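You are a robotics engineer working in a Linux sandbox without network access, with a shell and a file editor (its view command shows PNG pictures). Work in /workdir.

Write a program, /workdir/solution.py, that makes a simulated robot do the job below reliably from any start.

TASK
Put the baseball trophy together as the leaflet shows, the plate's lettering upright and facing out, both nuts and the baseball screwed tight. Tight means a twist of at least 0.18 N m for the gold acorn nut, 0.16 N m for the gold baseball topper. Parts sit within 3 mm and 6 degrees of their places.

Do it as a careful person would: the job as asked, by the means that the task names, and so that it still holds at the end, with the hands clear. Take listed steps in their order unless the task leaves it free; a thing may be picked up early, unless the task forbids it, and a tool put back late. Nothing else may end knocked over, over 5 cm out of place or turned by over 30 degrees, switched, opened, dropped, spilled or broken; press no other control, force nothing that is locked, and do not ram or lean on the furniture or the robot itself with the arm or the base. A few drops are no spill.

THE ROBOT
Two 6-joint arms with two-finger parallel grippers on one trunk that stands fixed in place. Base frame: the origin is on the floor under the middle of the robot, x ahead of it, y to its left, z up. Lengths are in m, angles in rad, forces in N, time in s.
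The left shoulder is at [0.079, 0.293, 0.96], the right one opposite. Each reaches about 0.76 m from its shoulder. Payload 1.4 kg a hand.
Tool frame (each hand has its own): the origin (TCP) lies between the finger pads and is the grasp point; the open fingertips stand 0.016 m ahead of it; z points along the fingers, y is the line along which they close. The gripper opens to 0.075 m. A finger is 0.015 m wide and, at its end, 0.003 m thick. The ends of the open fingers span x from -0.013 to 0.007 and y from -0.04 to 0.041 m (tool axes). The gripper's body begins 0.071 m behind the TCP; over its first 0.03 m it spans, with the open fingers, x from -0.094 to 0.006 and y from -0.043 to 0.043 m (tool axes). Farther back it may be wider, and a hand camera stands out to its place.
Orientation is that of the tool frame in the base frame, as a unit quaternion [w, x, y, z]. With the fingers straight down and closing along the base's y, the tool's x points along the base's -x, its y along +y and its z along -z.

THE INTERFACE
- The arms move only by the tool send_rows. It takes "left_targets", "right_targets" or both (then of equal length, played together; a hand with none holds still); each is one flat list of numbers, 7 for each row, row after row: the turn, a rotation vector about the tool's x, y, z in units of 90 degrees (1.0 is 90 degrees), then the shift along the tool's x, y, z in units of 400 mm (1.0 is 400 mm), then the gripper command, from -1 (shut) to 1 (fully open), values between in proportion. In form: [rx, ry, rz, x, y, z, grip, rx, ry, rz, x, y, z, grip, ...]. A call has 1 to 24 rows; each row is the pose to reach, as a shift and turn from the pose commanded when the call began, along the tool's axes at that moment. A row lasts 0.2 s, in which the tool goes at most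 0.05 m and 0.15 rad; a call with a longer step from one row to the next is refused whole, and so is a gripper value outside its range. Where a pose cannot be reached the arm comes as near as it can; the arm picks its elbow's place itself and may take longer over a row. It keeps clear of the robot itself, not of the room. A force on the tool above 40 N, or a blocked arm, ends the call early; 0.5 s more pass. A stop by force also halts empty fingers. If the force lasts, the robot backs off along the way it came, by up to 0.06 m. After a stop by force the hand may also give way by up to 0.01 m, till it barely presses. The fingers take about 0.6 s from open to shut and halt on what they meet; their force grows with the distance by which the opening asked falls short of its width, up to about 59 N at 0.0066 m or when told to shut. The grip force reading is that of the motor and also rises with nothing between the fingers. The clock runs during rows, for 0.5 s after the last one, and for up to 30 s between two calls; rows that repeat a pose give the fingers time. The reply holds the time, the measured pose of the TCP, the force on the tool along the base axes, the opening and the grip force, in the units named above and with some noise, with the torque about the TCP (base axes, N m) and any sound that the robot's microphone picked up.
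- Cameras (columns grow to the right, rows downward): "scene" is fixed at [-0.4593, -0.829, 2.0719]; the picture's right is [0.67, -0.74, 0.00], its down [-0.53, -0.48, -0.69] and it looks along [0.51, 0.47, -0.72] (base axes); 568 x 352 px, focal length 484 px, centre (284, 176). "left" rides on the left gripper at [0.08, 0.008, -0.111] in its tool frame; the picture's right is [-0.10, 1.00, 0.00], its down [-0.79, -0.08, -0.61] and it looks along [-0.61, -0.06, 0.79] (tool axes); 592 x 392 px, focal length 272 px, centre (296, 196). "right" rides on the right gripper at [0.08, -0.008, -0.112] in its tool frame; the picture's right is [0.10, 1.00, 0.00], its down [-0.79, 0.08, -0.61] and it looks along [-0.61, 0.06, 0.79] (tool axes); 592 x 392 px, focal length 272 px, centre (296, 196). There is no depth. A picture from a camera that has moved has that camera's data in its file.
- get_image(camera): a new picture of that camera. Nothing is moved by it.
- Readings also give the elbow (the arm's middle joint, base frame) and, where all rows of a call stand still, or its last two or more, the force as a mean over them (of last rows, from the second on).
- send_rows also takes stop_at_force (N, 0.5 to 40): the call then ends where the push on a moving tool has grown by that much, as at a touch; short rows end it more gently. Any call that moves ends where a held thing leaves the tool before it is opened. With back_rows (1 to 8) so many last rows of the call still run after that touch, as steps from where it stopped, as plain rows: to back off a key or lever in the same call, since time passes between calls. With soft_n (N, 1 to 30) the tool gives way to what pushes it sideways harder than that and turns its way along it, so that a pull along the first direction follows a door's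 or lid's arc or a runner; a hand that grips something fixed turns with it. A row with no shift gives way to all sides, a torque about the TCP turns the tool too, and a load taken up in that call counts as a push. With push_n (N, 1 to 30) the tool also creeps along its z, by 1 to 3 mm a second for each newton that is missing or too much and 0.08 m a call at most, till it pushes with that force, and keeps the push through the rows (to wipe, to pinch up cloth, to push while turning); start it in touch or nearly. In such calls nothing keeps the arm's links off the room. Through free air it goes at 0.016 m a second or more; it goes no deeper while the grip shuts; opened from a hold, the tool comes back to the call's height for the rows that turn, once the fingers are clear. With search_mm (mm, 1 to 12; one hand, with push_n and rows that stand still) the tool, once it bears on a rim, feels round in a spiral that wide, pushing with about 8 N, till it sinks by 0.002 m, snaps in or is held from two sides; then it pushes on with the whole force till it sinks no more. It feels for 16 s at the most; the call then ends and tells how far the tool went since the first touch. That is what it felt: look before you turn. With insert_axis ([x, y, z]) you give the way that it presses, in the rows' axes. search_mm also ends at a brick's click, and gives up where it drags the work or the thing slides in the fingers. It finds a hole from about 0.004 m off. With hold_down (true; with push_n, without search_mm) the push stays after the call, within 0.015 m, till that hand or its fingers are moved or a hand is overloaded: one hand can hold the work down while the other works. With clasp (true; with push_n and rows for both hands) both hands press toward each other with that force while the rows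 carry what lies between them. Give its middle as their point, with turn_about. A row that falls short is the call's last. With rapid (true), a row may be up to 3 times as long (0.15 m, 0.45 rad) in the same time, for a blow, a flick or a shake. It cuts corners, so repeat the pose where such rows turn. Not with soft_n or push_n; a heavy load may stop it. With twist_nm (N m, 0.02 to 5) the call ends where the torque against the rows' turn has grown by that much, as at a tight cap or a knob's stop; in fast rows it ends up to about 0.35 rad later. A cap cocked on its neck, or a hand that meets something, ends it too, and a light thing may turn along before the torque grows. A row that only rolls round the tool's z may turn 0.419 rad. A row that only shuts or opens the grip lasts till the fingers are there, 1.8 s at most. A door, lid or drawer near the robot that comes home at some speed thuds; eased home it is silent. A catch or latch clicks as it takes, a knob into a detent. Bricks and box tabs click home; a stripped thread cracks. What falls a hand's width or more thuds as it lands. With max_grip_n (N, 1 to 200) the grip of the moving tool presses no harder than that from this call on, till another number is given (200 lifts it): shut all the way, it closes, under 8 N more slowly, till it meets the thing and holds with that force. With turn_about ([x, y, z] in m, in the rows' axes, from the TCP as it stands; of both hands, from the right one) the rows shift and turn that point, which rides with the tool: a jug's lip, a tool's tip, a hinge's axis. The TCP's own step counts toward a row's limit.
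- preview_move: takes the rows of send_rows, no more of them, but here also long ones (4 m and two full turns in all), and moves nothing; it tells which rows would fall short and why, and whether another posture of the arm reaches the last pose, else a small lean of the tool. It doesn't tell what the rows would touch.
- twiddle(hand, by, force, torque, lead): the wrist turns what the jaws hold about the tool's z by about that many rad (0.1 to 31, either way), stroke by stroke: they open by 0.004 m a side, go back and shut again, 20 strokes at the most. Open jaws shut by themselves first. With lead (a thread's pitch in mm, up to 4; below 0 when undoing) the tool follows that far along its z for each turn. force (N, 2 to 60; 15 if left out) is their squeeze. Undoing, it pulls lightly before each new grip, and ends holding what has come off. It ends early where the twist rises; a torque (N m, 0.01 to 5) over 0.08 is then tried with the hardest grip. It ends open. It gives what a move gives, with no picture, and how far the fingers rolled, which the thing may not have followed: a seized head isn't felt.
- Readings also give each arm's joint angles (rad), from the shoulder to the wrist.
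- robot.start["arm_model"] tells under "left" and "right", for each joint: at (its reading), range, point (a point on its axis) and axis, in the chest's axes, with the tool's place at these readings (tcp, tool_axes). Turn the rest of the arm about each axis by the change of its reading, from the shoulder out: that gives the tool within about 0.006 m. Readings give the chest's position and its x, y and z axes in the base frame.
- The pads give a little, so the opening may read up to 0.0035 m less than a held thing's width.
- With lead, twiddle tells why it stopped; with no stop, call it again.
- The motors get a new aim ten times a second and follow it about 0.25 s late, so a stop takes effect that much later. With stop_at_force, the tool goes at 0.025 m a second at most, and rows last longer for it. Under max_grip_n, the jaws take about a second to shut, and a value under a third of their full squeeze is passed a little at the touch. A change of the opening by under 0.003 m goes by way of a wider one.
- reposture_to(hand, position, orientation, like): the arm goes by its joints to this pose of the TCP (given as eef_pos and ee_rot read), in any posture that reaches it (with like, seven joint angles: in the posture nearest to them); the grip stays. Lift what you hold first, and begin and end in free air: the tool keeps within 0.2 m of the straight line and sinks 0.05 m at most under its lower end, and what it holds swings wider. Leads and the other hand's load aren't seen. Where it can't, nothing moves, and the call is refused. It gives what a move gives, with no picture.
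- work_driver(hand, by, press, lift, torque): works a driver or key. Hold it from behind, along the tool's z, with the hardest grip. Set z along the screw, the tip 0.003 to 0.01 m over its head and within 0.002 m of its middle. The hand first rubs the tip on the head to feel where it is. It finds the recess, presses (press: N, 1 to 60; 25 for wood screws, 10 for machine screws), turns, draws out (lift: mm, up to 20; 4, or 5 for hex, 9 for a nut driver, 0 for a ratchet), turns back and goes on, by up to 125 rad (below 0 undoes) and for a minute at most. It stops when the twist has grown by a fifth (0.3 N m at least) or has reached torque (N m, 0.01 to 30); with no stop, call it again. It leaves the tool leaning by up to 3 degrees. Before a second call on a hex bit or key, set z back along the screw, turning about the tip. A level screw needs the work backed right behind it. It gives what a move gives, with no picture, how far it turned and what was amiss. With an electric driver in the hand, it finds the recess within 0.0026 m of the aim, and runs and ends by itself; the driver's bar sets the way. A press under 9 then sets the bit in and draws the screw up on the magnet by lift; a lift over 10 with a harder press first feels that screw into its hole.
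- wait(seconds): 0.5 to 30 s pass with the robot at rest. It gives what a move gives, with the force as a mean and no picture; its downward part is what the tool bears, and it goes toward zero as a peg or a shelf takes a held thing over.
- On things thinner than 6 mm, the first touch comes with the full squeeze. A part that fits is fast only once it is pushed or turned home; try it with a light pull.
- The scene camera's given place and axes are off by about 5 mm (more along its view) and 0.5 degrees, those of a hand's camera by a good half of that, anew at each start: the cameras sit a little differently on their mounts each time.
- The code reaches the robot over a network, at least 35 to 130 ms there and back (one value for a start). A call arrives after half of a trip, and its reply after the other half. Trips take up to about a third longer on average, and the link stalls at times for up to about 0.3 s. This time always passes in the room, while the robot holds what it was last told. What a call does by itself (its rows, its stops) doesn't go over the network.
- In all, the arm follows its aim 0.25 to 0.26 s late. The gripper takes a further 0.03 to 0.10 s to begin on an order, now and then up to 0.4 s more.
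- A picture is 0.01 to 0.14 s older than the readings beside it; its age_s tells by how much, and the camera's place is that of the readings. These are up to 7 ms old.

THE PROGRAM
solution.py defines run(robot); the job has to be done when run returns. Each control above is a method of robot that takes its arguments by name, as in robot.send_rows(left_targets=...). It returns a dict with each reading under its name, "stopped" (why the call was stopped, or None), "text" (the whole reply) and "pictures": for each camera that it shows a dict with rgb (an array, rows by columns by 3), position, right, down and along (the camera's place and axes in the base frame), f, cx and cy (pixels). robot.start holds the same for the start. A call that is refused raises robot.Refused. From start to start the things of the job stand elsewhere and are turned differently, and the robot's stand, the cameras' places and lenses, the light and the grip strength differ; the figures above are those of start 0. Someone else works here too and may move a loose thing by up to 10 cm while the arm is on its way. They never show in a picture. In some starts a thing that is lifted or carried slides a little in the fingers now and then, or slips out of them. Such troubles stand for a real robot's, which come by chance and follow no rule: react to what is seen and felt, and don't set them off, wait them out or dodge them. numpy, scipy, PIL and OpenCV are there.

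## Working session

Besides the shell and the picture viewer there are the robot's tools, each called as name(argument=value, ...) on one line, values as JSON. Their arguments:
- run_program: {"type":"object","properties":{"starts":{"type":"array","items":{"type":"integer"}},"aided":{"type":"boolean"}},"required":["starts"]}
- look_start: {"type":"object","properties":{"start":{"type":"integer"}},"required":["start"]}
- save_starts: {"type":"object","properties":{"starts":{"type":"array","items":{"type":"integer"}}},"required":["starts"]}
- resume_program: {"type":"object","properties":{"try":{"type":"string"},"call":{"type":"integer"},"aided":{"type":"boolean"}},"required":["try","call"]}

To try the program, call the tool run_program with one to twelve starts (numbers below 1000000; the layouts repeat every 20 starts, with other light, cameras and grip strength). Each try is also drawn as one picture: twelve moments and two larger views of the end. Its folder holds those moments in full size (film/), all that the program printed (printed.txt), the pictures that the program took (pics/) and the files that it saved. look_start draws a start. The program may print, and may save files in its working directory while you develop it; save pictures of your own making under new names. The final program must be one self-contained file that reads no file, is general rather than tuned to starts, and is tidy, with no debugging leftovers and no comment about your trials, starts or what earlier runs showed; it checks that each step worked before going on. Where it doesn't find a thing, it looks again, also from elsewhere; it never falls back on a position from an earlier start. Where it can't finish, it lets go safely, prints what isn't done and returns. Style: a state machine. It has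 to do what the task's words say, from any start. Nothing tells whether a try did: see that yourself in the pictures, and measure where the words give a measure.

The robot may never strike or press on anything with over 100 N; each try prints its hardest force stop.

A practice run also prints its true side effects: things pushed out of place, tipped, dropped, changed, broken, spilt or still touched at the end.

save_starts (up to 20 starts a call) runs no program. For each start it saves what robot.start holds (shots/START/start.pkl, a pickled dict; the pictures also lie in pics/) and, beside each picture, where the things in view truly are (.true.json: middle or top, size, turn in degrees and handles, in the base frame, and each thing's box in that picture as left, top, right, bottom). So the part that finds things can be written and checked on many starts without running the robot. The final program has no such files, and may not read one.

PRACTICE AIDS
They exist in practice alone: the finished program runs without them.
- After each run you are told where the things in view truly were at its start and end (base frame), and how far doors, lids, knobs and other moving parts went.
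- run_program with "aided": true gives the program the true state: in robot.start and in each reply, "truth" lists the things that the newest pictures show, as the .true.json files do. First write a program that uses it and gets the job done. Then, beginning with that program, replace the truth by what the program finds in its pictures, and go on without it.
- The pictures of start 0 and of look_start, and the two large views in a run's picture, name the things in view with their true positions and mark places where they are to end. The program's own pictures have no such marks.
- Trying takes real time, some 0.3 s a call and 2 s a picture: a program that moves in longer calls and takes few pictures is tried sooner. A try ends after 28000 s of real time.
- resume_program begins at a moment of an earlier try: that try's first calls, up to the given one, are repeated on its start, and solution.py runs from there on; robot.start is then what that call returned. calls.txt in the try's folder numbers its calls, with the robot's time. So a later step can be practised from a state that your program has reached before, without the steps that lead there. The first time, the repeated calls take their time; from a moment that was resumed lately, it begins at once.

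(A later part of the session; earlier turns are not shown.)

```bash
cd /workdir; cat src/a_geometry.py src/b_shapes.py
```

```text
"""Puts the baseball trophy together.

A Kalman filter fits the outlines of the parts to the pictures of the hand
cameras.  It tracks where the parts are, how a part sits in the fingers and how
far the arms truly are from their readings.  A state machine (class Job) draws
the base near enough to be worked on from straight above, and then mounts the
parts in the leaflet's order.  Shapes are given in mm, all else in m and rad.
"""
import itertools
from collections import Counter, namedtuple

import cv2
import numpy as np
from scipy.spatial import ConvexHull, cKDTree
from scipy.spatial.transform import Rotation

MM = 0.001
DEG = np.pi / 180
TOP = 0.72  # height given to the table top; the filter shifts the arms to suit


class Trouble(Exception):
    """A step did not work as planned."""


# ---------------------------------------------------------------- geometry

def rot(vector):
    return cv2.Rodrigues(np.asarray(vector, float))[0]


def rotvec(matrix):
    return Rotation.from_matrix(matrix[:3, :3]).as_rotvec()


def frame(place=(0, 0, 0), axes=None):
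    pose = np.eye(4)
    pose[:3, 3] = place
    if axes is not None:
        pose[:3, :3] = axes
    return pose


def spin(angle):
    return frame(axes=rot([0, 0, angle]))


def inv(pose):
    return frame(-pose[:3, 3] @ pose[:3, :3], pose[:3, :3].T)


def apply(pose, points):
    return np.asarray(points) @ pose[:3, :3].T + pose[:3, 3]


def nudged(pose, change):
    """The pose shifted and turned about its own origin, in its parent's axes."""
    return frame(pose[:3, 3] + change[:3], rot(change[3:]) @ pose[:3, :3])


def between(a, b):
    """The change that nudges pose a to pose b."""
    return np.r_[b[:3, 3] - a[:3, 3], rotvec(b[:3, :3] @ a[:3, :3].T)]


def raised(pose, height):
    return frame((0, 0, height)) @ pose


def heading(pose):
    return np.arctan2(pose[1, 0], pose[0, 0])


def lean(pose):
    return np.arccos(np.clip(pose[2, 2], -1, 1))


def wrap(angle):
    return (angle + np.pi) % (2 * np.pi) - np.pi


def norm(vector):
    return np.linalg.norm(vector, axis=-1)


def twist_of(axes, origin):
    """Maps a shift and a turn about origin, in these axes, to a world twist."""
    return np.block([[axes, np.cross(origin, axes.T).T], [np.zeros((3, 3)), axes]])


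def pointing(yaw, tilt=0.0, roll=0.0):
    """A tool that points down, leans by tilt toward yaw and is rolled."""
    return frame(axes=rot([0, 0, yaw]) @ rot([0, -tilt, 0]) @ rot([0, 0, roll]) @ np.diag([-1.0, 1, -1]))


class Chain:
    """The kinematics of one arm as its motors read them."""

    JOINTS = [0, 1, 3, 4, 5, 6]

    def __init__(self, start, side):
        model = start['arm_model'][side]
        chest = frame(start['chest position'], np.array(start['chest axes']).T)
        self.at, self.range, points, axes = (
            np.array(model[key])[self.JOINTS] for key in ('at', 'range', 'point', 'axis'))
        self.points = apply(chest, points)
        self.axes = axes / norm(axes)[:, None] @ chest[:3, :3].T
        self.home = frame(apply(chest, model['tcp']),
                          Rotation.from_matrix(chest[:3, :3] @ np.array(model['tool_axes']).T).as_matrix())
        self.shoulder = self.points[0, :2]
        wrist = self.points[5] + self.axes[5] * ((self.points[4] - self.points[5]) @ self.axes[5])
        self.wrist = apply(inv(self.home), wrist)
        self.bearing = np.arctan2(-self.axes[1, 0], self.axes[1, 1])
        flat = [self.in_plane(p - self.points[0], self.bearing) for p in (*self.points[1:4], wrist)]
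        self.root, self.links = flat[0], np.diff(flat)
        self.wrist_at = self.wrist_angles(self.home, self.bearing)
        fingers = self.home[:3, 2]
        self.senses = np.sign([self.axes[0, 2], 1, 1, 1,
                               self.axes[1] @ np.cross(self.axes[4], fingers), self.axes[5] @ fingers])

    @staticmethod
    def in_plane(vector, bearing):
        return complex(vector[0] * np.cos(bearing) + vector[1] * np.sin(bearing), vector[2])

    @staticmethod
    def wrist_angles(pose, bearing):
        axes = rot([0, 0, -bearing]) @ pose[:3, :3]
        x, y, z = axes[:, 2]
        return np.array([np.arctan2(-x, -z), np.arccos(np.clip(-y, -1, 1)), np.arctan2(axes[1, 0], axes[1, 1])])

    def forward(self, q, twists=None):
        pose = np.eye(4)
        for i, (axis, point) in enumerate(zip(self.axes, self.points)):
            if twists is not None:
                along = pose[:3, :3] @ axis
                twists[:, i] = np.r_[np.cross(apply(pose, point), along), along]
            turn = rot(axis * (q[i] - self.at[i]))
            pose = pose @ frame(point - turn @ point, turn)
        return pose @ self.home

    def twists(self, q):
        twists = np.zeros((6, 6))
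        self.forward(q, twists)
        return twists

    def inverse(self, pose):
        """The joint angles for a pose, elbow up, or None where it is too far."""
        wrist = apply(pose, self.wrist) - self.points[0]
        bearing = np.arctan2(wrist[1], wrist[0])
        pitch, swing, roll = wrap(self.wrist_angles(pose, bearing) - self.wrist_at)
        upper, fore, last = self.links
        span = self.in_plane(wrist, bearing) - last * np.exp(-1j * pitch) - self.root
        cosine = (abs(upper) ** 2 + abs(span) ** 2 - abs(fore) ** 2) / (2 * abs(upper) * abs(span))
        if abs(cosine) >= 1:
            return None
        elbow = span / abs(span) * abs(upper) * np.exp(1j * np.arccos(cosine))
        first, second = -np.angle(elbow / upper), -np.angle((span - elbow) / fore)
        q = self.at + self.senses * [bearing - self.bearing, first, second - first, pitch - second, swing, roll]
        middle = self.range.mean(1)
        return middle + wrap(q - middle)

    def margin(self, q):
        """How far the joints are from their stops, in rad."""
        return -1.0 if q is None else min((q - self.range[:, 0]).min(), (self.range[:, 1] - q).min())
from a_geometry import *
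# ------------------------------------------------------------------ shapes

TABLE, GOLD, RED, STONE, DARK, WOOD, STEEL, FINGER = range(8)


class Piece:
    """A convex piece of one colour; traced tells if its outline is measured."""

    def __init__(self, corners, colour, traced=True, coarse=None):
        self.corners, self.colour, self.traced = np.array(corners, float) * MM, colour, traced
        hull = ConvexHull(self.corners if coarse is None else np.array(coarse) * MM)
        self.planes = np.unique(np.round(hull.equations, 6), axis=0)
        self.middle = (self.corners.min(0) + self.corners.max(0)) / 2
        self.radius = norm(self.corners - self.middle).max()
        self.faces = hull.points[hull.simplices]

    def skin(self):
        """Points spread over the surface."""
        steps = int(self.radius / 0.0025) + 2
        weights = [(a, b, steps - a - b) for a in range(steps + 1) for b in range(steps + 1 - a)]
        points = (np.array(weights) / steps @ self.faces).reshape(-1, 3)
        return points[np.unique(np.round(points / 0.005), axis=0, return_index=True)[1]]


def box(xs, ys, zs, colour, traced=True):
    return Piece(list(itertools.product(xs, ys, zs)), colour, traced)


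def lathe(profile, colour, at=(0, 0), traced=True):
    def corners(count):
        return [(at[0] + r * np.cos(a), at[1] + r * np.sin(a), z)
                for r, z in profile for a in np.arange(count) * 2 * np.pi / count]
    return Piece(corners(48), colour, traced, corners(16))


def both(half):
    return -half, half

D=dict(bx=95,by=42,bz=24,hx=41,hy=8,hz=34,hc=-30.3,rx=62,ry=9.5,rr=3,rz=150.5,
 r0=21,rz1=7.5,r3=16.5,rz3=15.6, cr=14.8,cz=85, sx=85,sy=26,sz=12,
 n0=13.2,nz1=16,n2=9,nz2=21,n3=9.5,nz3=26,nz4=40.5, t0=19.6,tz1=9.6,t2=7.4,tz2=24,tr=27,tc=59.7, kx=45,ky=22,kz=12.7,px=35,py=1.5,pz=40)

def finger(side):
    tip = [(x, y, 14.5) for x in (6.1, -4.7) for y in (0, 2.7)]
    knee = [(6.1, 0, -10.2), (6.1, 7.1, -10.2), (-28.1, 0, -10.2), (-28.1, 2.7, -10.2)]
    root = [(x, y, -54) for x in (7, -72) for y in (0, 25)]
    palm = [(x, y, z) for x in (7, -95) for y in (0, 25) for z in (-48, -64)]
    return [Piece([(x, side * y, z) for x, y, z in corners], FINGER, traced)
            for corners, traced in ((tip + knee, True), (knee + root, False), (palm, False))]

def make_shapes(D):
    g=type('o',(),D)
    return {
    'base': [box(both(g.bx), both(g.by), (0, g.bz), STONE), box(both(g.hx), (g.hc-g.hy, g.hc+g.hy), (g.bz, g.hz), DARK)]
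            + [lathe([(g.rr, g.bz), (g.rr, g.rz-1), (g.rr-1, g.rz)], STEEL, (x, g.ry)) for x in both(g.rx)],
    'block': [box(both(g.kx), both(g.ky), (0, g.kz), WOOD)],
    'plate': [box(both(g.px), both(g.py), (0, g.pz), GOLD)],
    'ring': [lathe([(g.r0, 0), (g.r0, g.rz1), (g.r3, g.rz3)], GOLD)],
    'column': [lathe([(g.cr, 0), (g.cr, g.cz)], RED)],
    'slab': [box(both(g.sx), both(g.sy), (0, g.sz), STONE), lathe([(3, g.sz), (3, 26)], STEEL, traced=False)],
    'nut': [lathe([(g.n0, 0), (g.n0, g.nz1), (g.n2, g.nz2)], GOLD), lathe([(g.n2, g.nz2), (g.n3, g.nz3), (0.5, g.nz4)], GOLD)],
    'topper': [lathe([(g.t0, 0), (g.t0, g.tz1), (g.t2, g.tz2)], GOLD), lathe([(g.t2, g.tz2), (g.t2, 36)], GOLD, traced=False),
               lathe([(g.tr * np.sin(a), g.tc - g.tr * np.cos(a)) for a in np.linspace(0.2, 3.05, 15)], GOLD)],
    'left finger': finger(1),
    'right finger': finger(-1),
    'palm': [box((-95, 7), both(45), (-88, -62), FINGER, False), box((-95, -14), both(30), (-200, -88), FINGER, False)],
    'camera': [box((70, 108), both(24), (-140, -102), FINGER, False), box((0, 75), both(14), (-128, -115), FINGER, False)],
    'wrist': [box((-100, 0), both(30), both(30), FINGER, False)],
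    }
SHAPES = make_shapes(D)
ROUND = ('ring', 'column', 'nut', 'topper')
COUNTS = {'base': 1, 'block': 1, 'slab': 1, 'column': 2, 'topper': 1, 'ring': 2, 'nut': 2}


class Thing:
    """Something with a shape and a pose in its parent (None, an arm or a thing)."""

    def __init__(self, kind, pose=None, parent=None):
        self.kind, self.pieces, self.local, self.parent = kind, SHAPES[kind], pose, parent
        self.slot, self.doubted = None, False

    def pose(self):
        return self.local if self.parent is None else self.parent.pose() @ self.local

    def place(self):
        return self.pose()[:3, 3]

    def change(self, delta):
        self.local = nudged(self.local, delta)

    def twists(self, size):
        """How the world pose moves with each state of the filter."""
        twists = np.zeros((6, size)) if self.parent is None else self.parent.twists(size)
        if self.slot is not None:
            axes = np.eye(3) if self.parent is None else self.parent.pose()[:3, :3]
            own = twist_of(axes, self.place())
            if self.kind in ROUND:
                own[:, 3:] -= np.outer(own[:, 3:] @ self.local[:3, 2], self.local[:3, 2])
            twists[:, self.slot] = own
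        return twists
```

```bash
cd /workdir; cat src/c_view.py
```

```text
from b_shapes import *
# ---------------------------------------------------------------- pictures

# Hues as log(red / green) and log(blue / green), less those of the table.
HUES = np.array([[0, 0], [0.42, -1.1], [1.7, 0.1], [0.17, 0.1], [0.17, 0.1], [0.3, -0.17]] + [[0.17, 0.1]] * 3)
TINTS = np.exp(np.insert(HUES, 1, 0, axis=1))
TINTS /= norm(TINTS)[:, None]


def ramp(value, low, high):
    return np.clip((value - low) / (high - low), 0, 1)


def rows_of(table, chosen):
    return {key: column[chosen] for key, column in table.items()}


class View:
    """One picture, with a map for each colour and the pose of its camera."""

    def __init__(self, picture):
        self.pose, self.focal = np.eye(4), picture['f']
        self.centre = np.array([picture['cx'], picture['cy']]) - 0.5
        image = picture['rgb'].astype(np.float32)
        self.size = np.array(image.shape[1::-1])
        logs = np.log(cv2.GaussianBlur(image, (0, 0), 0.8) + 6)
        a, b, light = logs[..., 0] - logs[..., 1], logs[..., 2] - logs[..., 1], logs[..., 1]
        table = (a + b < -0.12) & (a < 0) & (b > -0.45) & (light > 3.7)
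        if table.sum() < 500:
            raise Trouble('the camera does not see the table')
        for _ in range(3):
            a0, b0 = np.median(a[table]), np.median(b[table])
            table = (np.hypot(a - a0, b - b0) < 0.06) & (light > 3.7)
        self.image = (image / np.exp([a0, 0, b0])).astype(np.float32)
        a, b, light = a - a0, b - b0, np.exp(light - np.median(light[table]))
        red = ramp(a, 0.55, 0.8) * ramp(b, -0.55, -0.35)
        gold = ramp(-b, 0.25, 0.5) * (1 - red)
        wood = ramp(a, 0.15, 0.25) * ramp(-b, 0, 0.08) * (1 - gold) * (1 - red)
        green = (1 - ramp(0.85 * a + 0.5 * b, 0.06, 0.13)) * (1 - gold) * ramp(light, 0.15, 0.3)
        grey = np.clip(1 - red - gold - wood - green, 0, 1)
        dark = (1 - ramp(light, 0.45, 0.65)) * (1 - red) * (1 - gold)
        self.maps = np.stack([green, gold, red, grey * ramp(light, 0.25, 0.45), dark, wood, grey, dark])
        # What may lie just inside and just outside the outline of a piece of each colour.
        self.inner, lit = self.maps.copy(), np.maximum(1 - dark, green)
        self.inner[RED] = np.maximum(red, ramp(a, 0.2, 0.35) * ramp(b, -0.25, -0.12))
        self.beside = np.stack([1 - green, (1 - gold) * lit, (1 - self.inner[RED]) * lit, green,
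                                1 - dark, green, green, 1 - dark])

    def project(self, points):
        seen = apply(inv(self.pose), points)
        depth = seen[..., 2]
        return self.focal * seen[..., :2] / np.maximum(depth, 1e-3)[..., None] + self.centre, depth

    def rays(self, pixels):
        return np.c_[(pixels - self.centre) / self.focal, np.ones(len(pixels))] @ self.pose[:3, :3].T

    def ground(self, pixel, height):
        ray = self.rays(np.array([pixel]))[0]
        return self.pose[:3, 3] + ray * (height - self.pose[2, 3]) / min(ray[2], -1e-3)

    def within(self, pixels, border=3):
        return ((pixels > border) & (pixels < self.size - 1 - border)).all(-1)

    def read(self, maps, colour, pixels):
        x, y = np.moveaxis(np.clip(np.rint(pixels), 0, self.size - 1).astype(int), -1, 0)
        return maps[colour, y, x]

    def cast(self, things, pixels):
        """The depth, the number and the colour of the piece that each pixel shows."""
        rays = self.rays(pixels)
        depth, number, colour = np.full(len(rays), np.inf), np.full(len(rays), -1), np.full(len(rays), TABLE)
        lengths = (rays * rays).sum(1)
        for i, thing in enumerate(things):
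            back = inv(thing.pose())
            eye, local = apply(back, self.pose[:3, 3]), rays @ back[:3, :3].T
            for j, piece in enumerate(thing.pieces):
                way = piece.middle - eye
                near = np.flatnonzero(way @ way - (local @ way) ** 2 / lengths < piece.radius ** 2)
                slope = local[near] @ piece.planes[:, :3].T + 1e-12
                steps = -(piece.planes[:, :3] @ eye + piece.planes[:, 3]) / slope
                enter = np.where(slope < 0, steps, -np.inf).max(1)
                hit = (enter < np.where(slope > 0, steps, np.inf).min(1)) & (enter > 0) & (enter < depth[near])
                depth[near[hit]], number[near[hit]], colour[near[hit]] = enter[hit], 10 * i + j, piece.colour
        return depth, number, colour

    def contour(self, piece, pose):
        """Points along a piece's outline: pixels, normals, depths and places on the piece."""
        pixels, depth = self.project(apply(pose, piece.corners))
        if depth.min() < 0.03:
            return np.zeros((0, 11))
        a = cv2.convexHull(pixels.astype(np.float32), returnPoints=False)[:, 0]
        b = np.roll(a, -1)
        sides = pixels[b] - pixels[a]
        lengths = norm(sides) + 1e-9
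        ends = np.r_[0, np.cumsum(lengths)]
        spacing = min(3, ends[-1] / 24)
        along = np.arange(spacing / 2, ends[-1], spacing)
        k = np.searchsorted(ends, along) - 1
        a, b, share = a[k], b[k], ((along - ends[k]) / lengths[k])[:, None]
        pixels = pixels[a] + share * sides[k]
        share = share * depth[a, None] / (share * depth[a, None] + (1 - share) * depth[b, None])
        places = np.c_[depth, piece.corners]
        return np.c_[pixels, sides[k, ::-1] * [1, -1] / lengths[k, None], places[a] + share * (places[b] - places[a]), a, b, share]

    def outline(self, things):
        """The stretches of outline that should show against another colour."""
        found = [np.zeros((0, 13))]
        for i, thing in enumerate(things):
            pose = thing.pose()
            for j, piece in enumerate(thing.pieces):
                if piece.traced:
                    points = self.contour(piece, pose)
                    found.append(np.c_[points, np.tile([10 * i + j, piece.colour], (len(points), 1))])
        found = np.vstack(found)
        found = found[self.within(found[:, :2])]
        edges = dict(pixel=found[:, :2], normal=found[:, 2:4], point=found[:, 5:8], abw=found[:, 8:11], number=found[:,-2].astype(int),
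                     thing=found[:, -2].astype(int) // 10, colour=found[:, -1].astype(int))
        u, n, inside = edges['pixel'], edges['normal'], edges['colour']
        t = n[:, ::-1] * [-1, 1]
        probes = np.vstack([u - 0.7 * n, u - 2 * n + t, u + n, u + 2.5 * n + t, u + 2.5 * n - t])
        depth, number, colour = (column.reshape(5, -1) for column in self.cast(things, probes))
        clear = (number[0] == found[:, -2]) & (colour[1] == inside) & (depth[3] > found[:, 4] - 0.01)
        clear &= (colour[2] != inside) & (colour[2] == colour[3]) & (colour[3] == colour[4]) & (colour[2] < FINGER)
        clear &= (colour[2] == TABLE) | ~np.isin(inside, (STONE, STEEL, WOOD))
        return rows_of(edges, clear & (colour[2] != DARK))

    def best_shift(self, edges, reach, step=1):
        """The shift in pixels at which an outline agrees most with the picture."""
        edges = rows_of(edges, slice(None, None, len(edges['pixel']) // 150 + 1))
        grid = np.arange(-int(reach / step), int(reach / step) + 1) * step
        shifts = np.stack(np.meshgrid(grid, grid), -1).reshape(-1, 1, 2)
        u, n, colour = edges['pixel'] + shifts, edges['normal'], edges['colour']
        score = (self.read(self.inner, colour, u - 1.5 * n) * self.read(self.beside, colour, u + 2.5 * n)).mean(1)
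        best = (score - 0.03 * norm(shifts[:, 0]) / reach).argmax()
        return shifts[best, 0], score[best]

    def measure(self, edges, reach, shift=0):
        """Finds each edge point along its normal, to a fraction of a pixel."""
        steps = np.arange(-reach - 3, reach + 3.01, 0.5)
        u, n, colour = edges['pixel'] + shift, edges['normal'], edges['colour']
        if not len(u):
            return dict(edges, found=u)
        lines = u[:, None] + steps[:, None] * n[:, None]
        t = (n[:, ::-1] * [-1, 1])[:, None]
        profile = sum(cv2.remap(self.image, (lines + k * t).astype(np.float32), None, cv2.INTER_LINEAR,
                                borderMode=cv2.BORDER_REPLICATE) for k in (-1, 0, 1)) / 3
        inner, outer = (self.read(maps, colour[:, None], lines) for maps in (self.inner, self.beside))
        likely = np.maximum(inner[:, :-12], inner[:, 2:-10]) * np.maximum(outer[:, 12:], outer[:, 10:-2])
        # The edge is where the background's share rises most, however the piece is shaded.
        tint, behind = TINTS[colour], np.where(np.isin(colour, (GOLD, RED))[:, None], TINTS[STONE], TINTS[TABLE])
        mix = behind - (behind * tint).sum(1)[:, None] * tint
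        mix[np.isin(colour, (DARK, FINGER))] = 1
        signal = (profile * (mix / norm(mix)[:, None])[:, None]).sum(2)
        slope = np.lib.stride_tricks.sliding_window_view(signal, 9, axis=1) @ [-.3, -.7, -1, -.7, 0, .7, 1, .7, .3]
        slope, rows = slope[:, 2:-2], np.arange(len(u))
        k = (slope * (likely + 0.05))[:, 1:-1].argmax(1) + 1
        for _ in range(2):
            k = k + (slope[rows, k + 1] > slope[rows, k]) - (slope[rows, k - 1] > slope[rows, k]) * 1
            k = np.clip(k, 1, slope.shape[1] - 2)
        before, peak, after = slope[rows, k - 1], slope[rows, k], slope[rows, k + 1]
        offset = steps[6 + k] + 0.25 * (after - before) / np.maximum(2 * peak - before - after, 1e-6)
        good = (peak >= np.maximum(before, after)) & (likely[rows, k] > 0.4) & (peak > 6)
        return rows_of(dict(edges, found=u + offset[:, None] * n), good)

    def mask(self, pieces, pose, mask=None):
        mask = np.zeros(self.size[::-1], np.uint8) if mask is None else mask
        for piece in pieces:
            pixels, depth = self.project(apply(pose, piece.corners[apply(inv(self.pose) @ pose, piece.corners)[:, 2] > 0.005]))
            if len(depth) > 2:
                cv2.fillConvexPoly(mask, cv2.convexHull(np.rint(pixels * 8).astype(np.int32)), 1, shift=3)
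        return mask

    def cover(self, things):
        """The pixels that these things take up, with a small border."""
        mask = np.zeros(self.size[::-1], np.uint8)
        for thing in things:
            self.mask(thing.pieces, thing.pose(), mask)
        return cv2.dilate(mask, np.ones((5, 5))) > 0

    def blobs(self, colour, free, known):
        """The patches of one colour that lie on the table and are not accounted for."""
        patches = ((self.maps[STEEL if colour == STONE else colour] > 0.5) & free).astype(np.uint8)
        patches = cv2.morphologyEx(patches, cv2.MORPH_CLOSE, np.ones((3, 3)))
        patches = cv2.morphologyEx(patches, cv2.MORPH_OPEN, np.ones((7, 7) if colour == STONE else (3, 3)))
        count, labels, stats, _ = cv2.connectedComponentsWithStats(patches)
        for label in np.flatnonzero(stats[1:, cv2.CC_STAT_AREA] > 50) + 1:
            blob = (labels == label).astype(np.uint8)
            rim = (cv2.dilate(blob, np.ones((11, 11))) > cv2.dilate(blob, np.ones((5, 5)))) & ~known
            if rim.any() and self.maps[TABLE][rim].mean() > 0.55:
                yield blob

    def match(self, blob, free, kind, rest):
        """The pose in which a kind of thing, resting so, covers a blob best, and how well."""
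        pieces = [piece for piece in SHAPES[kind] if piece.colour != STEEL]
        height = TOP + apply(rest, pieces[0].middle)[2]
        free = free.astype(np.uint8)

        def middle(mask):
            moments = cv2.moments(mask, True)
            return self.ground(np.array([moments['m10'], moments['m01']]) / max(moments['m00'], 1), height)

        def attempt(yaw):
            pose = frame((*target[:2], TOP)) @ spin(yaw) @ rest
            for _ in range(2):
                pose = frame(np.clip(target - middle(self.mask(pieces, pose) & free), -0.05, 0.05)) @ pose
            whole = self.mask(pieces, pose)
            shared, shown = cv2.countNonZero(whole & blob), cv2.countNonZero(whole & free)
            plain = shown > 0.6 * whole.sum() and self.within(self.project(apply(pose, pieces[0].corners))[0], -3).all()
            return plain * shared / (shown + cv2.countNonZero(blob) - shared), yaw, pose

        target = middle(blob)
        if not (0.15 < target[0] < 1 and abs(target[1]) < 0.9 and norm(target - self.pose[:3, 3]) < 0.8):
            return 0, None
        if kind in ROUND and abs(rest[2, 2]) > 0.99:
            return attempt(0)[::2]
        best = max(map(attempt, np.arange(0, 360, 20) * DEG), key=lambda one: one[0])
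        for step in np.array([10, 5, 2.5]) * DEG:
            best = max([best, attempt(best[1] - step), attempt(best[1] + step)], key=lambda one: one[0])
        return best[::2]

    def share(self, colour, piece, pose):
        """How much of a piece's place in the picture has a colour."""
        inside = self.mask([piece], pose) > 0
        return self.maps[colour][inside].mean() if inside.any() else 0.0
```

```bash
cd /workdir; cat src/d_world.py src/e_arm.py
```

```text
from c_view import *
# --------------------------------------------------------------- the filter

SLACK = np.array([3.2, 0.8, 0.3, 0.3, 1.0, 0.8]) * MM  # play between motor and link
WOBBLE = np.array([1 * MM] * 3 + [0.2 * DEG] * 3)  # what the arm model leaves over
STANDING = np.array([0.03, 0.03, 0.1 * MM, 0.05 * DEG, 0.05 * DEG, 0.3])


class ArmModel:
    """Where a hand and its camera truly are, given the motors' angles."""

    DOUBT = np.r_[[0.04] * 6, [0.012] * 3, [0.015] * 3, WOBBLE, [0.003] * 3, [0.005] * 3, [0.3] * 8]

    def __init__(self, start, side):
        self.side, self.chain = side, Chain(start, side)
        self.q, self.sense, self.gap = self.chain.at.copy(), np.zeros(6), start[side + '_finger_gap']
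        self.given_mount = inv(self.chain.home) @ self.camera_as_read(start['pictures'][side])
        self.mount, self.stand = self.given_mount, frame(self.chain.points[0])
        self.offsets, self.wobble, self.blur = np.zeros(6), np.zeros(6), np.zeros(8)
        self.q_seen, self.slot = self.q, None

    @staticmethod
    def camera_as_read(picture):
        axes = np.c_[picture['right'], picture['down'], picture['along']]
        return frame(picture['position'], Rotation.from_matrix(axes).as_matrix())

    def pose(self, q=None):
        link = self.q - SLACK * self.sense if q is None else q
        return nudged(self.stand @ frame(-self.chain.points[0]) @ self.chain.forward(link + self.offsets), self.wobble)

    def solve(self, pose):
        """The joint angles that truly bring the tool to a pose, or None."""
        q = self.chain.inverse(frame(self.chain.points[0]) @ inv(self.stand) @ nudged(pose, -self.wobble))
        return None if q is None else q - self.offsets

    def change(self, delta):
        self.offsets = self.offsets + delta[:6]
        self.stand = nudged(self.stand, delta[6:12])
        self.wobble = self.wobble + delta[12:18]
        self.mount = nudged(self.mount, delta[18:24])
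        self.blur = self.blur + delta[24:]

    def twists(self, size, camera=False):
        twists, pose = np.zeros((6, size)), self.pose()
        own = [self.chain.twists(self.q + self.offsets), twist_of(np.eye(3), self.stand[:3, 3]),
               twist_of(np.eye(3), pose[:3, 3]), camera * twist_of(pose[:3, :3], (pose @ self.mount)[:3, 3])]
        twists[:, self.slot[:24]] = np.hstack(own)
        return twists

    def hand(self):
        return [Thing('left finger', frame((0, self.gap / 2, 0)), self),
                Thing('right finger', frame((0, -self.gap / 2, 0)), self), Thing('palm', np.eye(4), self)]


class World:
    """A Kalman filter over the errors of the arms and the poses of the things."""

    def __init__(self, arms):
        self.arms, self.things, self.members, self.cov = arms, [], [], np.zeros((0, 0))
        for arm in arms:
            self.enrol(arm, arm.DOUBT)

    def enrol(self, member, doubt):
        member.slot = len(self.cov) + np.arange(len(doubt))
        self.cov = np.pad(self.cov, (0, len(doubt)))
        self.members.append(member)
        self.loosen(member.slot, doubt)

    def loosen(self, slot, doubt):
        self.cov[slot, slot] += np.square(doubt)

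    def jostle(self, thing, shift, turn):
        """Allows for a held thing having slid and turned between the fingers."""
        lever = np.linalg.inv(twist_of(np.eye(3), thing.local[:3, 3])) * np.repeat([shift, turn], 3)
        self.cov[np.ix_(thing.slot, thing.slot)] += lever @ lever.T

    def put(self, thing, pose, parent, doubt):
        """Starts a thing afresh at a pose in the world, carried by parent."""
        thing.parent, thing.doubted = parent, False
        thing.local = pose if parent is None else inv(parent.pose()) @ pose
        if thing.slot is None:
            self.enrol(thing, np.zeros(6))
        if thing not in self.things:
            self.things.append(thing)
        self.cov[thing.slot] = self.cov[:, thing.slot] = 0
        self.loosen(thing.slot, doubt)

    def age(self, arm):
        """Forgets as much of the arm's wobble as it has moved since its last picture."""
        keep, slot = 0.97 * np.exp(-(norm(arm.q - arm.q_seen) / 0.6) ** 2), arm.slot[12:18]
        arm.wobble, arm.q_seen = arm.wobble * keep, arm.q
        self.cov[slot] *= keep
        self.cov[:, slot] *= keep
        self.loosen(slot, WOBBLE * np.sqrt(1 - keep ** 2))

    def linearise(self, arm, view, things, edges):
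        """How far each edge point moves along its normal with each state."""
        size = len(self.cov)
        camera, jacobian = arm.twists(size, True), np.zeros((len(edges['pixel']), size))
        for i in np.unique(edges['thing']):
            own = edges['thing'] == i
            points, n = apply(things[i].pose(), edges['point'][own]), edges['normal'][own]
            seen = apply(inv(view.pose), points)
            pull = np.c_[n, -(n * seen[:, :2]).sum(1) / seen[:, 2]] * view.focal / seen[:, 2:] @ view.pose[:3, :3].T
            jacobian[own] = np.c_[pull, np.cross(points, pull)] @ (things[i].twists(size) - camera)
        jacobian[np.arange(len(jacobian)), arm.slot[24:][edges['colour']]] = 1
        return jacobian

    def spread(self, arm, view, things, edges):
        jacobian = self.linearise(arm, view, things, edges)
        return np.sqrt(((jacobian @ self.cov) * jacobian).sum(1))

    def solve(self, arm, view, things, edges, moved, scatter):
        """One robust step of the update; moved sums up the steps so far."""
        jacobian = self.linearise(arm, view, things, edges)
        miss = ((edges['pixel'] - edges['found']) * edges['normal']).sum(1) + arm.blur[edges['colour']]
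        # Neighbouring points err alike, so a long outline counts for less per point.
        trust = 1 / (0.4 + np.bincount(edges['number'])[edges['number']] / 100)
        step = np.zeros(len(moved))
        for widen in (6, 3, 1.5, 1, 1):
            weight = trust / (1 + ((miss + jacobian @ step) / (scatter * widen)) ** 2) / max(1, scatter) ** 2
            gain = np.eye(len(moved)) + self.cov @ (jacobian.T * weight @ jacobian)
            step = -np.linalg.solve(gain, self.cov @ (jacobian.T @ (weight * miss)) + moved)
        self.shift(step)
        moved += step
        view.pose = arm.pose() @ arm.mount
        edges['miss'] = miss + jacobian @ step
        return gain

    def shift(self, step):
        for member in self.members:
            member.change(step[member.slot])

    def rough_fit(self, arm, view, things, moved):
        """Brings a camera that is still far off within a few pixels."""
        edges = view.outline(things)
        edges = rows_of(edges, np.array([things[i].parent is not arm for i in edges['thing']], bool))
        if len(edges['pixel']) < 30:
            return False
        reach = min(48, 3 * np.percentile(self.spread(arm, view, things, edges), 20))
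        if reach < 7:
            return True
        tries = []
        for roll in np.linspace(-1, 1, 9) * reach / 400:
            turned = (edges['pixel'] - view.centre) @ rot([0, 0, roll])[:2, :2] + view.centre
            shift, score = view.best_shift(dict(edges, pixel=turned), reach, 2 + (reach > 20))
            tries.append((score, turned + shift))
        score, edges['found'] = max(tries, key=lambda one: one[0])
        if score > 0.25:
            self.solve(arm, view, things, edges, moved, 4)
        return score > 0.25

    def fit(self, arm, view, things, fitted, rough=False):
        """Fits the things to a picture; returns the share of each outline that was found."""
        view.pose, moved = arm.pose() @ arm.mount, np.zeros(len(self.cov))
        if rough and not self.rough_fit(arm, view, things, moved):
            return {}
        for reach in (5, 4, 3, 2, 2):
            edges = view.outline(things)
            shifts, keep = np.zeros_like(edges['pixel']), np.zeros(len(edges['pixel']), bool)
            expected = np.bincount(edges['thing'], minlength=len(things))
            spread = self.spread(arm, view, things, edges)
            for i in np.flatnonzero(expected >= 10):
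                own = edges['thing'] == i
                search = np.clip(3 * spread[own].max(), 5, 16) if reach > 3 else 1
                shifts[own], score = view.best_shift(rows_of(edges, own), search)
                keep[own] = score > 0.3 and things[i] in fitted
            edges = view.measure(rows_of(edges, keep), reach, shifts[keep] * (reach > 3))
            if len(edges['pixel']) < 10:
                self.shift(-moved)
                view.pose = arm.pose() @ arm.mount
                return {}
            gain = self.solve(arm, view, things, edges, moved, 1.5 if reach > 3 else 0.6)
        self.cov = np.linalg.solve(gain, self.cov)
        self.cov = (self.cov + self.cov.T) / 2
        view.edges, view.things = edges, things
        found = np.bincount(edges['thing'][abs(edges['miss']) < 1], minlength=len(things))
        return {thing: found[i] / expected[i] for i, thing in enumerate(things) if expected[i] >= 20 and thing in fitted}
from d_world import *
# ------------------------------------------------------------------- motion

LAG = np.array([5.3, 13, 9, 6.5, 9, 6.5]) * MM + SLACK  # how far friction keeps a joint behind its aim
STIFFNESS = np.array([80, 80, 80, 12, 12, 12])  # N m per rad
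OPEN = 0.075


class Arm(ArmModel):
    """Moves one arm to true poses, making up for the friction in its joints."""

    def __init__(self, robot, side):
        super().__init__(robot.start, side)
        self.robot, self.held, self.opening = robot, None, OPEN
        self.aim, self.goal, self.way, self.trim = self.q, self.q, np.zeros(6), np.zeros(6)

    def read(self, reply):
        w, *xyz = reply[self.side + '_ee_rot']
        q = self.chain.inverse(frame(reply[self.side + '_eef_pos'], Rotation.from_quat([*xyz, w]).as_matrix()))
        self.q = np.array(reply[self.side + '_joint angles'])[Chain.JOINTS] if q is None else q
        self.sense, self.gap = np.tanh((self.aim - self.q) / 0.003), reply[self.side + '_finger_gap']
        return reply

    def picture(self):
        picture = self.robot.get_image(camera=self.side)['pictures'][self.side]
        q = self.chain.inverse(self.camera_as_read(picture) @ inv(self.given_mount))
        self.q = self.q if q is None else q
        return picture

    def send(self, aims, **options):
        """Commands these joint angles, one row each or more where the step is too long."""
        rows, last = [], self.aim
        for aim in aims:
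            step = between(self.chain.forward(last), self.chain.forward(aim))
            count = int(max(norm(step[:3]) / 0.04, norm(step[3:]) / 0.12, abs(aim - last).max() / 0.15)) + 1
            rows += list(np.linspace(last, aim, count + 1)[1:])
            last = aim
        for first in range(0, len(rows), 24):
            back, targets = inv(self.chain.forward(self.aim)), []
            for self.aim in rows[first:first + 24]:
                step = back @ self.chain.forward(self.aim)
                targets += [*rotvec(step) / (np.pi / 2), *step[:3, 3] / 0.4, 2 * self.opening / OPEN - 1]
            reply = self.read(self.robot.send_rows(**{self.side + '_targets': list(map(float, targets))}, **options))
            if reply['stopped'] or any('reach' in key or 'short' in key for key in reply):
                self.resume()
                raise Trouble(f'the {self.side} arm was held up')
        return reply

    def resume(self):
        """Makes the arm's present pose its command, after a call that ended elsewhere."""
        pose = self.chain.forward(self.q)
        *xyz, w = Rotation.from_matrix(pose[:3, :3]).as_quat()
        self.aim = self.q
        self.aim_at_rest()
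        self.read(self.robot.reposture_to(hand=self.side, position=pose[:3, 3].tolist(), orientation=[w, *xyz]))

    def angles(self, pose):
        q = self.solve(pose)
        if self.chain.margin(q) < 0.02:
            raise Trouble(f'the {self.side} arm cannot reach that far')
        return q

    def follow(self, path, **options):
        """Leads the links along a path of joint angles."""
        aims, turned = [], self.goal
        for self.goal in path:
            moving = abs(self.goal - turned) > 0.002
            self.way, turned = np.where(moving, np.sign(self.goal - turned), self.way), np.where(moving, self.goal, turned)
            aims.append(self.goal + self.way * LAG + self.trim)
        return self.send(aims + aims[-1:], **options)

    def line(self, pose, step=0.012):
        """Goes straight to a pose, by step in each row."""
        start = self.pose(self.goal)
        change = between(start, pose)
        count = int(max(norm(change[:3]) / step, norm(change[3:]) / 0.06)) + 1
        return self.follow([self.angles(nudged(start, change * (i + 1) / count)) for i in range(count)])

    def error(self):
        """How far each link is short of its goal."""
        return self.goal - self.q + SLACK * self.sense

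    def settle(self, pose, tolerance):
        """Comes exactly to a pose, each joint from the side that it needs to go on downward."""
        self.goal = self.angles(pose)
        ahead = self.angles(raised(pose, -0.015)) - self.goal
        self.way = np.where(abs(ahead) > 0.002, np.sign(ahead), np.where(self.way, self.way, 1))
        for _ in range(3):
            aim = self.goal + self.way * LAG + self.trim
            back = aim - self.way * (2 * LAG + 0.012)
            self.send([back, back, back, (aim + back) / 2, (5 * aim + back) / 6, aim, aim])
            if norm(between(self.pose(), pose)[:3] * [1, 1, 0.5]) < tolerance:
                break
            self.trim = np.clip(self.trim + 0.6 * self.error(), -0.05, 0.05)

    def brace(self, force):
        """Leads the soft joints by as much as they give when the tool exerts a force."""
        wrench = np.r_[force, np.cross(self.pose()[:3, 3], force)]
        self.trim = wrench @ self.chain.twists(self.q) / STIFFNESS

    def relax(self):
        """Stays where the hand is and stops pushing."""
        self.aim_at_rest()
        self.send([self.q] * 2)

    def aim_at_rest(self):
        self.goal, self.way, self.trim = self.q, np.zeros(6), np.zeros(6)

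    def grip(self, opening):
        self.opening = opening
        self.send([self.aim] * 3)
```

```bash
cd /workdir; cat src/f_plan.py src/g_sight.py
```

```text
from e_arm import *
# -------------------------------------------------------------- free space

SKINS = {kind: np.vstack([piece.skin() for piece in pieces]) for kind, pieces in SHAPES.items()}
CORNERS = {kind: np.vstack([piece.faces.reshape(-1, 3) for piece in pieces]) for kind, pieces in SHAPES.items()}
STAND_FRONT, STAND_TOP = 0.185, 0.92  # the hands keep out of the robot's own stand

Body = namedtuple('Body', 'kind pose')
Load = namedtuple('Load', 'kind local')


def bodies(arm, q, opening, load=None):
    """Wrist, hand and load at these joint angles."""
    tool = arm.pose(q)
    parts = [('palm', np.eye(4)), ('camera', np.eye(4)), ('wrist', frame(arm.chain.wrist) @ spin(-arm.chain.senses[5] * q[5])),
             ('left finger', frame((0, opening / 2, 0))), ('right finger', frame((0, -opening / 2, 0)))]
    return [Body(kind, tool @ local) for kind, local in parts + ([(load.kind, load.local)] if load else [])]


def skin_of(parts):
    return np.vstack([np.zeros((0, 3))] + [apply(pose, SKINS[kind]) for kind, pose in parts])


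class Room:
    """Tells how much room a hand has among the things on the table."""

    def __init__(self, things, points=()):
        self.points = np.vstack([skin_of((thing.kind, thing.pose()) for thing in things), *points])

    def gap(self, parts, most=0.03):
        """The distance from bodies to the nearest thing, up to most."""
        least = most
        for kind, pose in parts:
            for piece in SHAPES[kind]:
                offsets = self.points - apply(pose, piece.middle)
                near = self.points[np.einsum('ij,ij->i', offsets, offsets) < (piece.radius + least) ** 2]
                if len(near):
                    least = min(least, (apply(inv(pose), near) @ piece.planes[:, :3].T + piece.planes[:, 3]).max(1).min())
        return least

    def clearance(self, parts, touching=False):
        """The gap to things, table and stand; with touching, fingers and load may meet the table."""
        least = self.gap(parts)
        for kind, pose in parts:
            corners = apply(pose, CORNERS[kind])
            least = min(least, np.maximum(corners[:, 0] - STAND_FRONT, corners[:, 2] - STAND_TOP).min() + 0.02)
            if not touching or kind in ('palm', 'camera', 'wrist'):
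                least = min(least, corners[:, 2].min() - TOP)
        return least

    def route(self, arm, goal):
        """A path of joint angles on which hand and load touch nothing."""
        def room_at(q):
            return self.clearance(bodies(arm, q, arm.gap, arm.held)) if arm.chain.margin(q) > 0.02 else -1

        def stretch(a, b):
            step = between(arm.pose(a), arm.pose(b))
            return list(np.linspace(a, b, int(max(norm(step[:3]) / 0.025, abs(b - a).max() / 0.1)) + 2)[1:])

        def free(q):
            place = arm.pose(q)[:3, 3]
            return room_at(q) >= min(0.025, *(room + 0.25 * norm(place - end) for room, end in zip(tight, places)))

        def lifted(q, height):
            pose = raised(arm.pose(q), height)
            inward = np.r_[arm.chain.shoulder - pose[:2, 3], 0]
            for share in np.arange(0, 0.4, 0.03):
                above = arm.solve(frame(inward * share) @ pose)
                if arm.chain.margin(above) > 0.04:
                    return above
            return q

        ends = arm.goal, goal
        places, tight = [arm.pose(q)[:3, 3] for q in ends], [room_at(q) - 0.003 for q in ends]
        chance, levels = np.random.default_rng(0), max(place[2] for place in places) + np.arange(0, 0.2, 0.03)
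        detours = [[]] + [[lifted(q, level - place[2]) for q, place in zip(ends, places)] for level in levels]
        detours += [[a, (a + b) / 2 + chance.normal(0, 0.25, 6), b] for a, b in detours[1:] for _ in range(12)]
        for vias in detours:
            stops = [ends[0], *vias, goal]
            legs = [stretch(a, b) for a, b in zip(stops, stops[1:])]
            if all(free(q) for leg in legs for q in leg):
                return [q for leg in legs for q in leg + leg[-1:]]
        raise Trouble(f'the {arm.side} arm finds no free way')
from f_plan import *
# ------------------------------------------------------------------ looking

CELL = 0.01
GRID = np.stack(np.meshgrid(np.arange(0.1, 1, CELL), np.arange(-0.9, 0.9, CELL), TOP, indexing='ij'), -1)[:, :, 0]
IN_BLOCK = frame((0, 0, 4 * MM))
SEATED = np.array([0.4 * MM] * 3 + [0.5 * DEG] * 3)


class Sight(World):
    """Keeps the world up to date from the pictures, and finds what is missing in it."""

    def __init__(self, arms):
        super().__init__(arms)
        self.bare = np.zeros(GRID.shape[:2], bool)  # where the table top has been seen
        self.tuned, self.fingers_seen = set(), {arm: 0 for arm in arms}

    def all(self, kind):
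        return [thing for thing in self.things if thing.kind == kind]

    def one(self, kind):
        if not self.all(kind):
            raise Trouble(f'the {kind} is not where it was')
        return self.all(kind)[0]

    def missing(self):
        return [kind for kind, count in COUNTS.items() if len(self.all(kind)) < count]

    def stack(self, thing):
        """A thing with all that it carries."""
        return [thing] + [other for other in self.things if other.parent is thing]

    def loose(self):
        return [thing for thing in self.things if thing.parent is None and thing.kind not in ('base', 'block')]

    def forget(self, thing):
        self.things = [other for other in self.things if other not in self.stack(thing)]

    def look(self, arm):
        """Takes a picture; returns the share of each thing's outline that was where expected."""
        view, hand = View(arm.picture()), arm.hand()
        self.age(arm)
        for thing in self.things:
            if thing.parent is None:
                self.loosen(thing.slot, STANDING * [0.003, 0.003, 0, 0, 0, 0.003])
        if self.fingers_seen[arm] < 4 and arm.gap > 0.07:
            self.fingers_seen[arm] += len(self.fit(arm, view, hand, hand)) == 2
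        shares = self.fit(arm, view, self.things + hand, self.things, rough=arm not in self.tuned)
        if any(thing.kind == 'base' and share > 0.5 for thing, share in shares.items()):
            self.tuned.add(arm)
        if arm in self.tuned:
            for thing, share in shares.items():
                thing.doubted = share < 0.3
                if thing.doubted and thing.parent is None and self.vacant(view, thing, hand):
                    self.forget(thing)
            self.chart(view)
        if arm in self.tuned or not self.all('base'):
            shares.update(self.discover(arm, view, hand))
        self.view = view
        return shares

    def vacant(self, view, thing, hand):
        """Tells if the picture shows the bare table where a thing should be."""
        shown = (view.mask(thing.pieces, thing.pose()) > 0) & ~view.cover(hand)
        return shown.any() and view.maps[TABLE][shown].mean() > 0.6

    def chart(self, view):
        pixels, depth = view.project(GRID)
        self.bare |= view.within(pixels) & (depth > 0) & (depth < 0.8) & (view.read(view.maps, TABLE, pixels) > 0.8)

    def discover(self, arm, view, hand):
        """Adds missing things, and moves those that show up in a new place."""
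        shares = {}
        for colour in (STONE, WOOD, RED, GOLD):
            lost = [thing for thing in self.things if thing.doubted and thing.parent is None]
            kinds = [kind for kind in COUNTS if SHAPES[kind][0].colour == colour]
            wanted = [kind for kind in kinds if kind in self.missing() + [thing.kind for thing in lost]]
            if not wanted:
                continue
            sure = [thing for thing in self.things if thing not in lost and thing.parent not in lost]
            known = view.cover(sure)
            free = ~known & ~view.cover(hand)
            for blob in view.blobs(colour, free, known):
                open_ = free & (view.maps[GOLD] + view.maps[DARK] < 0.5) | (blob > 0) if colour == WOOD else free
                matches = [(*view.match(blob, open_, kind, np.eye(4)), kind) for kind in kinds]
                score, pose, kind = max(matches, key=lambda one: one[0])
                if score < 0.7 or kind not in wanted or not (arm in self.tuned or kind == 'base'):
                    continue
                if Room(sure).gap([(kind, pose)]) < -0.003:
                    continue
                stale = [thing for thing in self.all(kind) if thing in lost and thing.doubted]
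                if stale:
                    thing = min(stale, key=lambda thing: norm(thing.place() - pose[:3, 3]))
                    shares.update(self.admit(arm, view, hand, thing, pose))
                elif kind in self.missing():
                    shares.update(self.admit(arm, view, hand, Thing(kind), pose))
        return shares

    def admit(self, arm, view, hand, thing, pose):
        if thing.kind == 'base':
            pose = max(pose, pose @ spin(np.pi), key=lambda one: view.share(DARK, thing.pieces[1], one))
            if view.share(DARK, thing.pieces[1], pose) < 0.3:
                return {}
        if thing.kind == 'block' and pose[0, 1] < 0:
            pose = pose @ spin(np.pi)
        self.put(thing, pose, None, STANDING)
        if thing.kind == 'block' and not self.all('plate'):
            self.put(Thing('plate'), pose @ IN_BLOCK, thing, SEATED)
        shares = self.fit(arm, view, self.things + hand, [thing])
        if shares.get(thing, 0) < 0.4:
            self.forget(thing)
            return {}
        if thing.kind == 'base':
            self.tuned.add(arm)
        return shares

    def table(self):
        """For each cell, how far it is from the table's rim."""
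        solid = cv2.morphologyEx(self.bare.astype(np.uint8), cv2.MORPH_OPEN, np.ones((3, 3)))
        hull = cv2.fillConvexPoly(np.zeros_like(solid), cv2.convexHull(cv2.findNonZero(solid)), 1)
        return cv2.distanceTransform(np.pad(hull, 1), cv2.DIST_L2, 5)[1:-1, 1:-1] * CELL - CELL / 2
```

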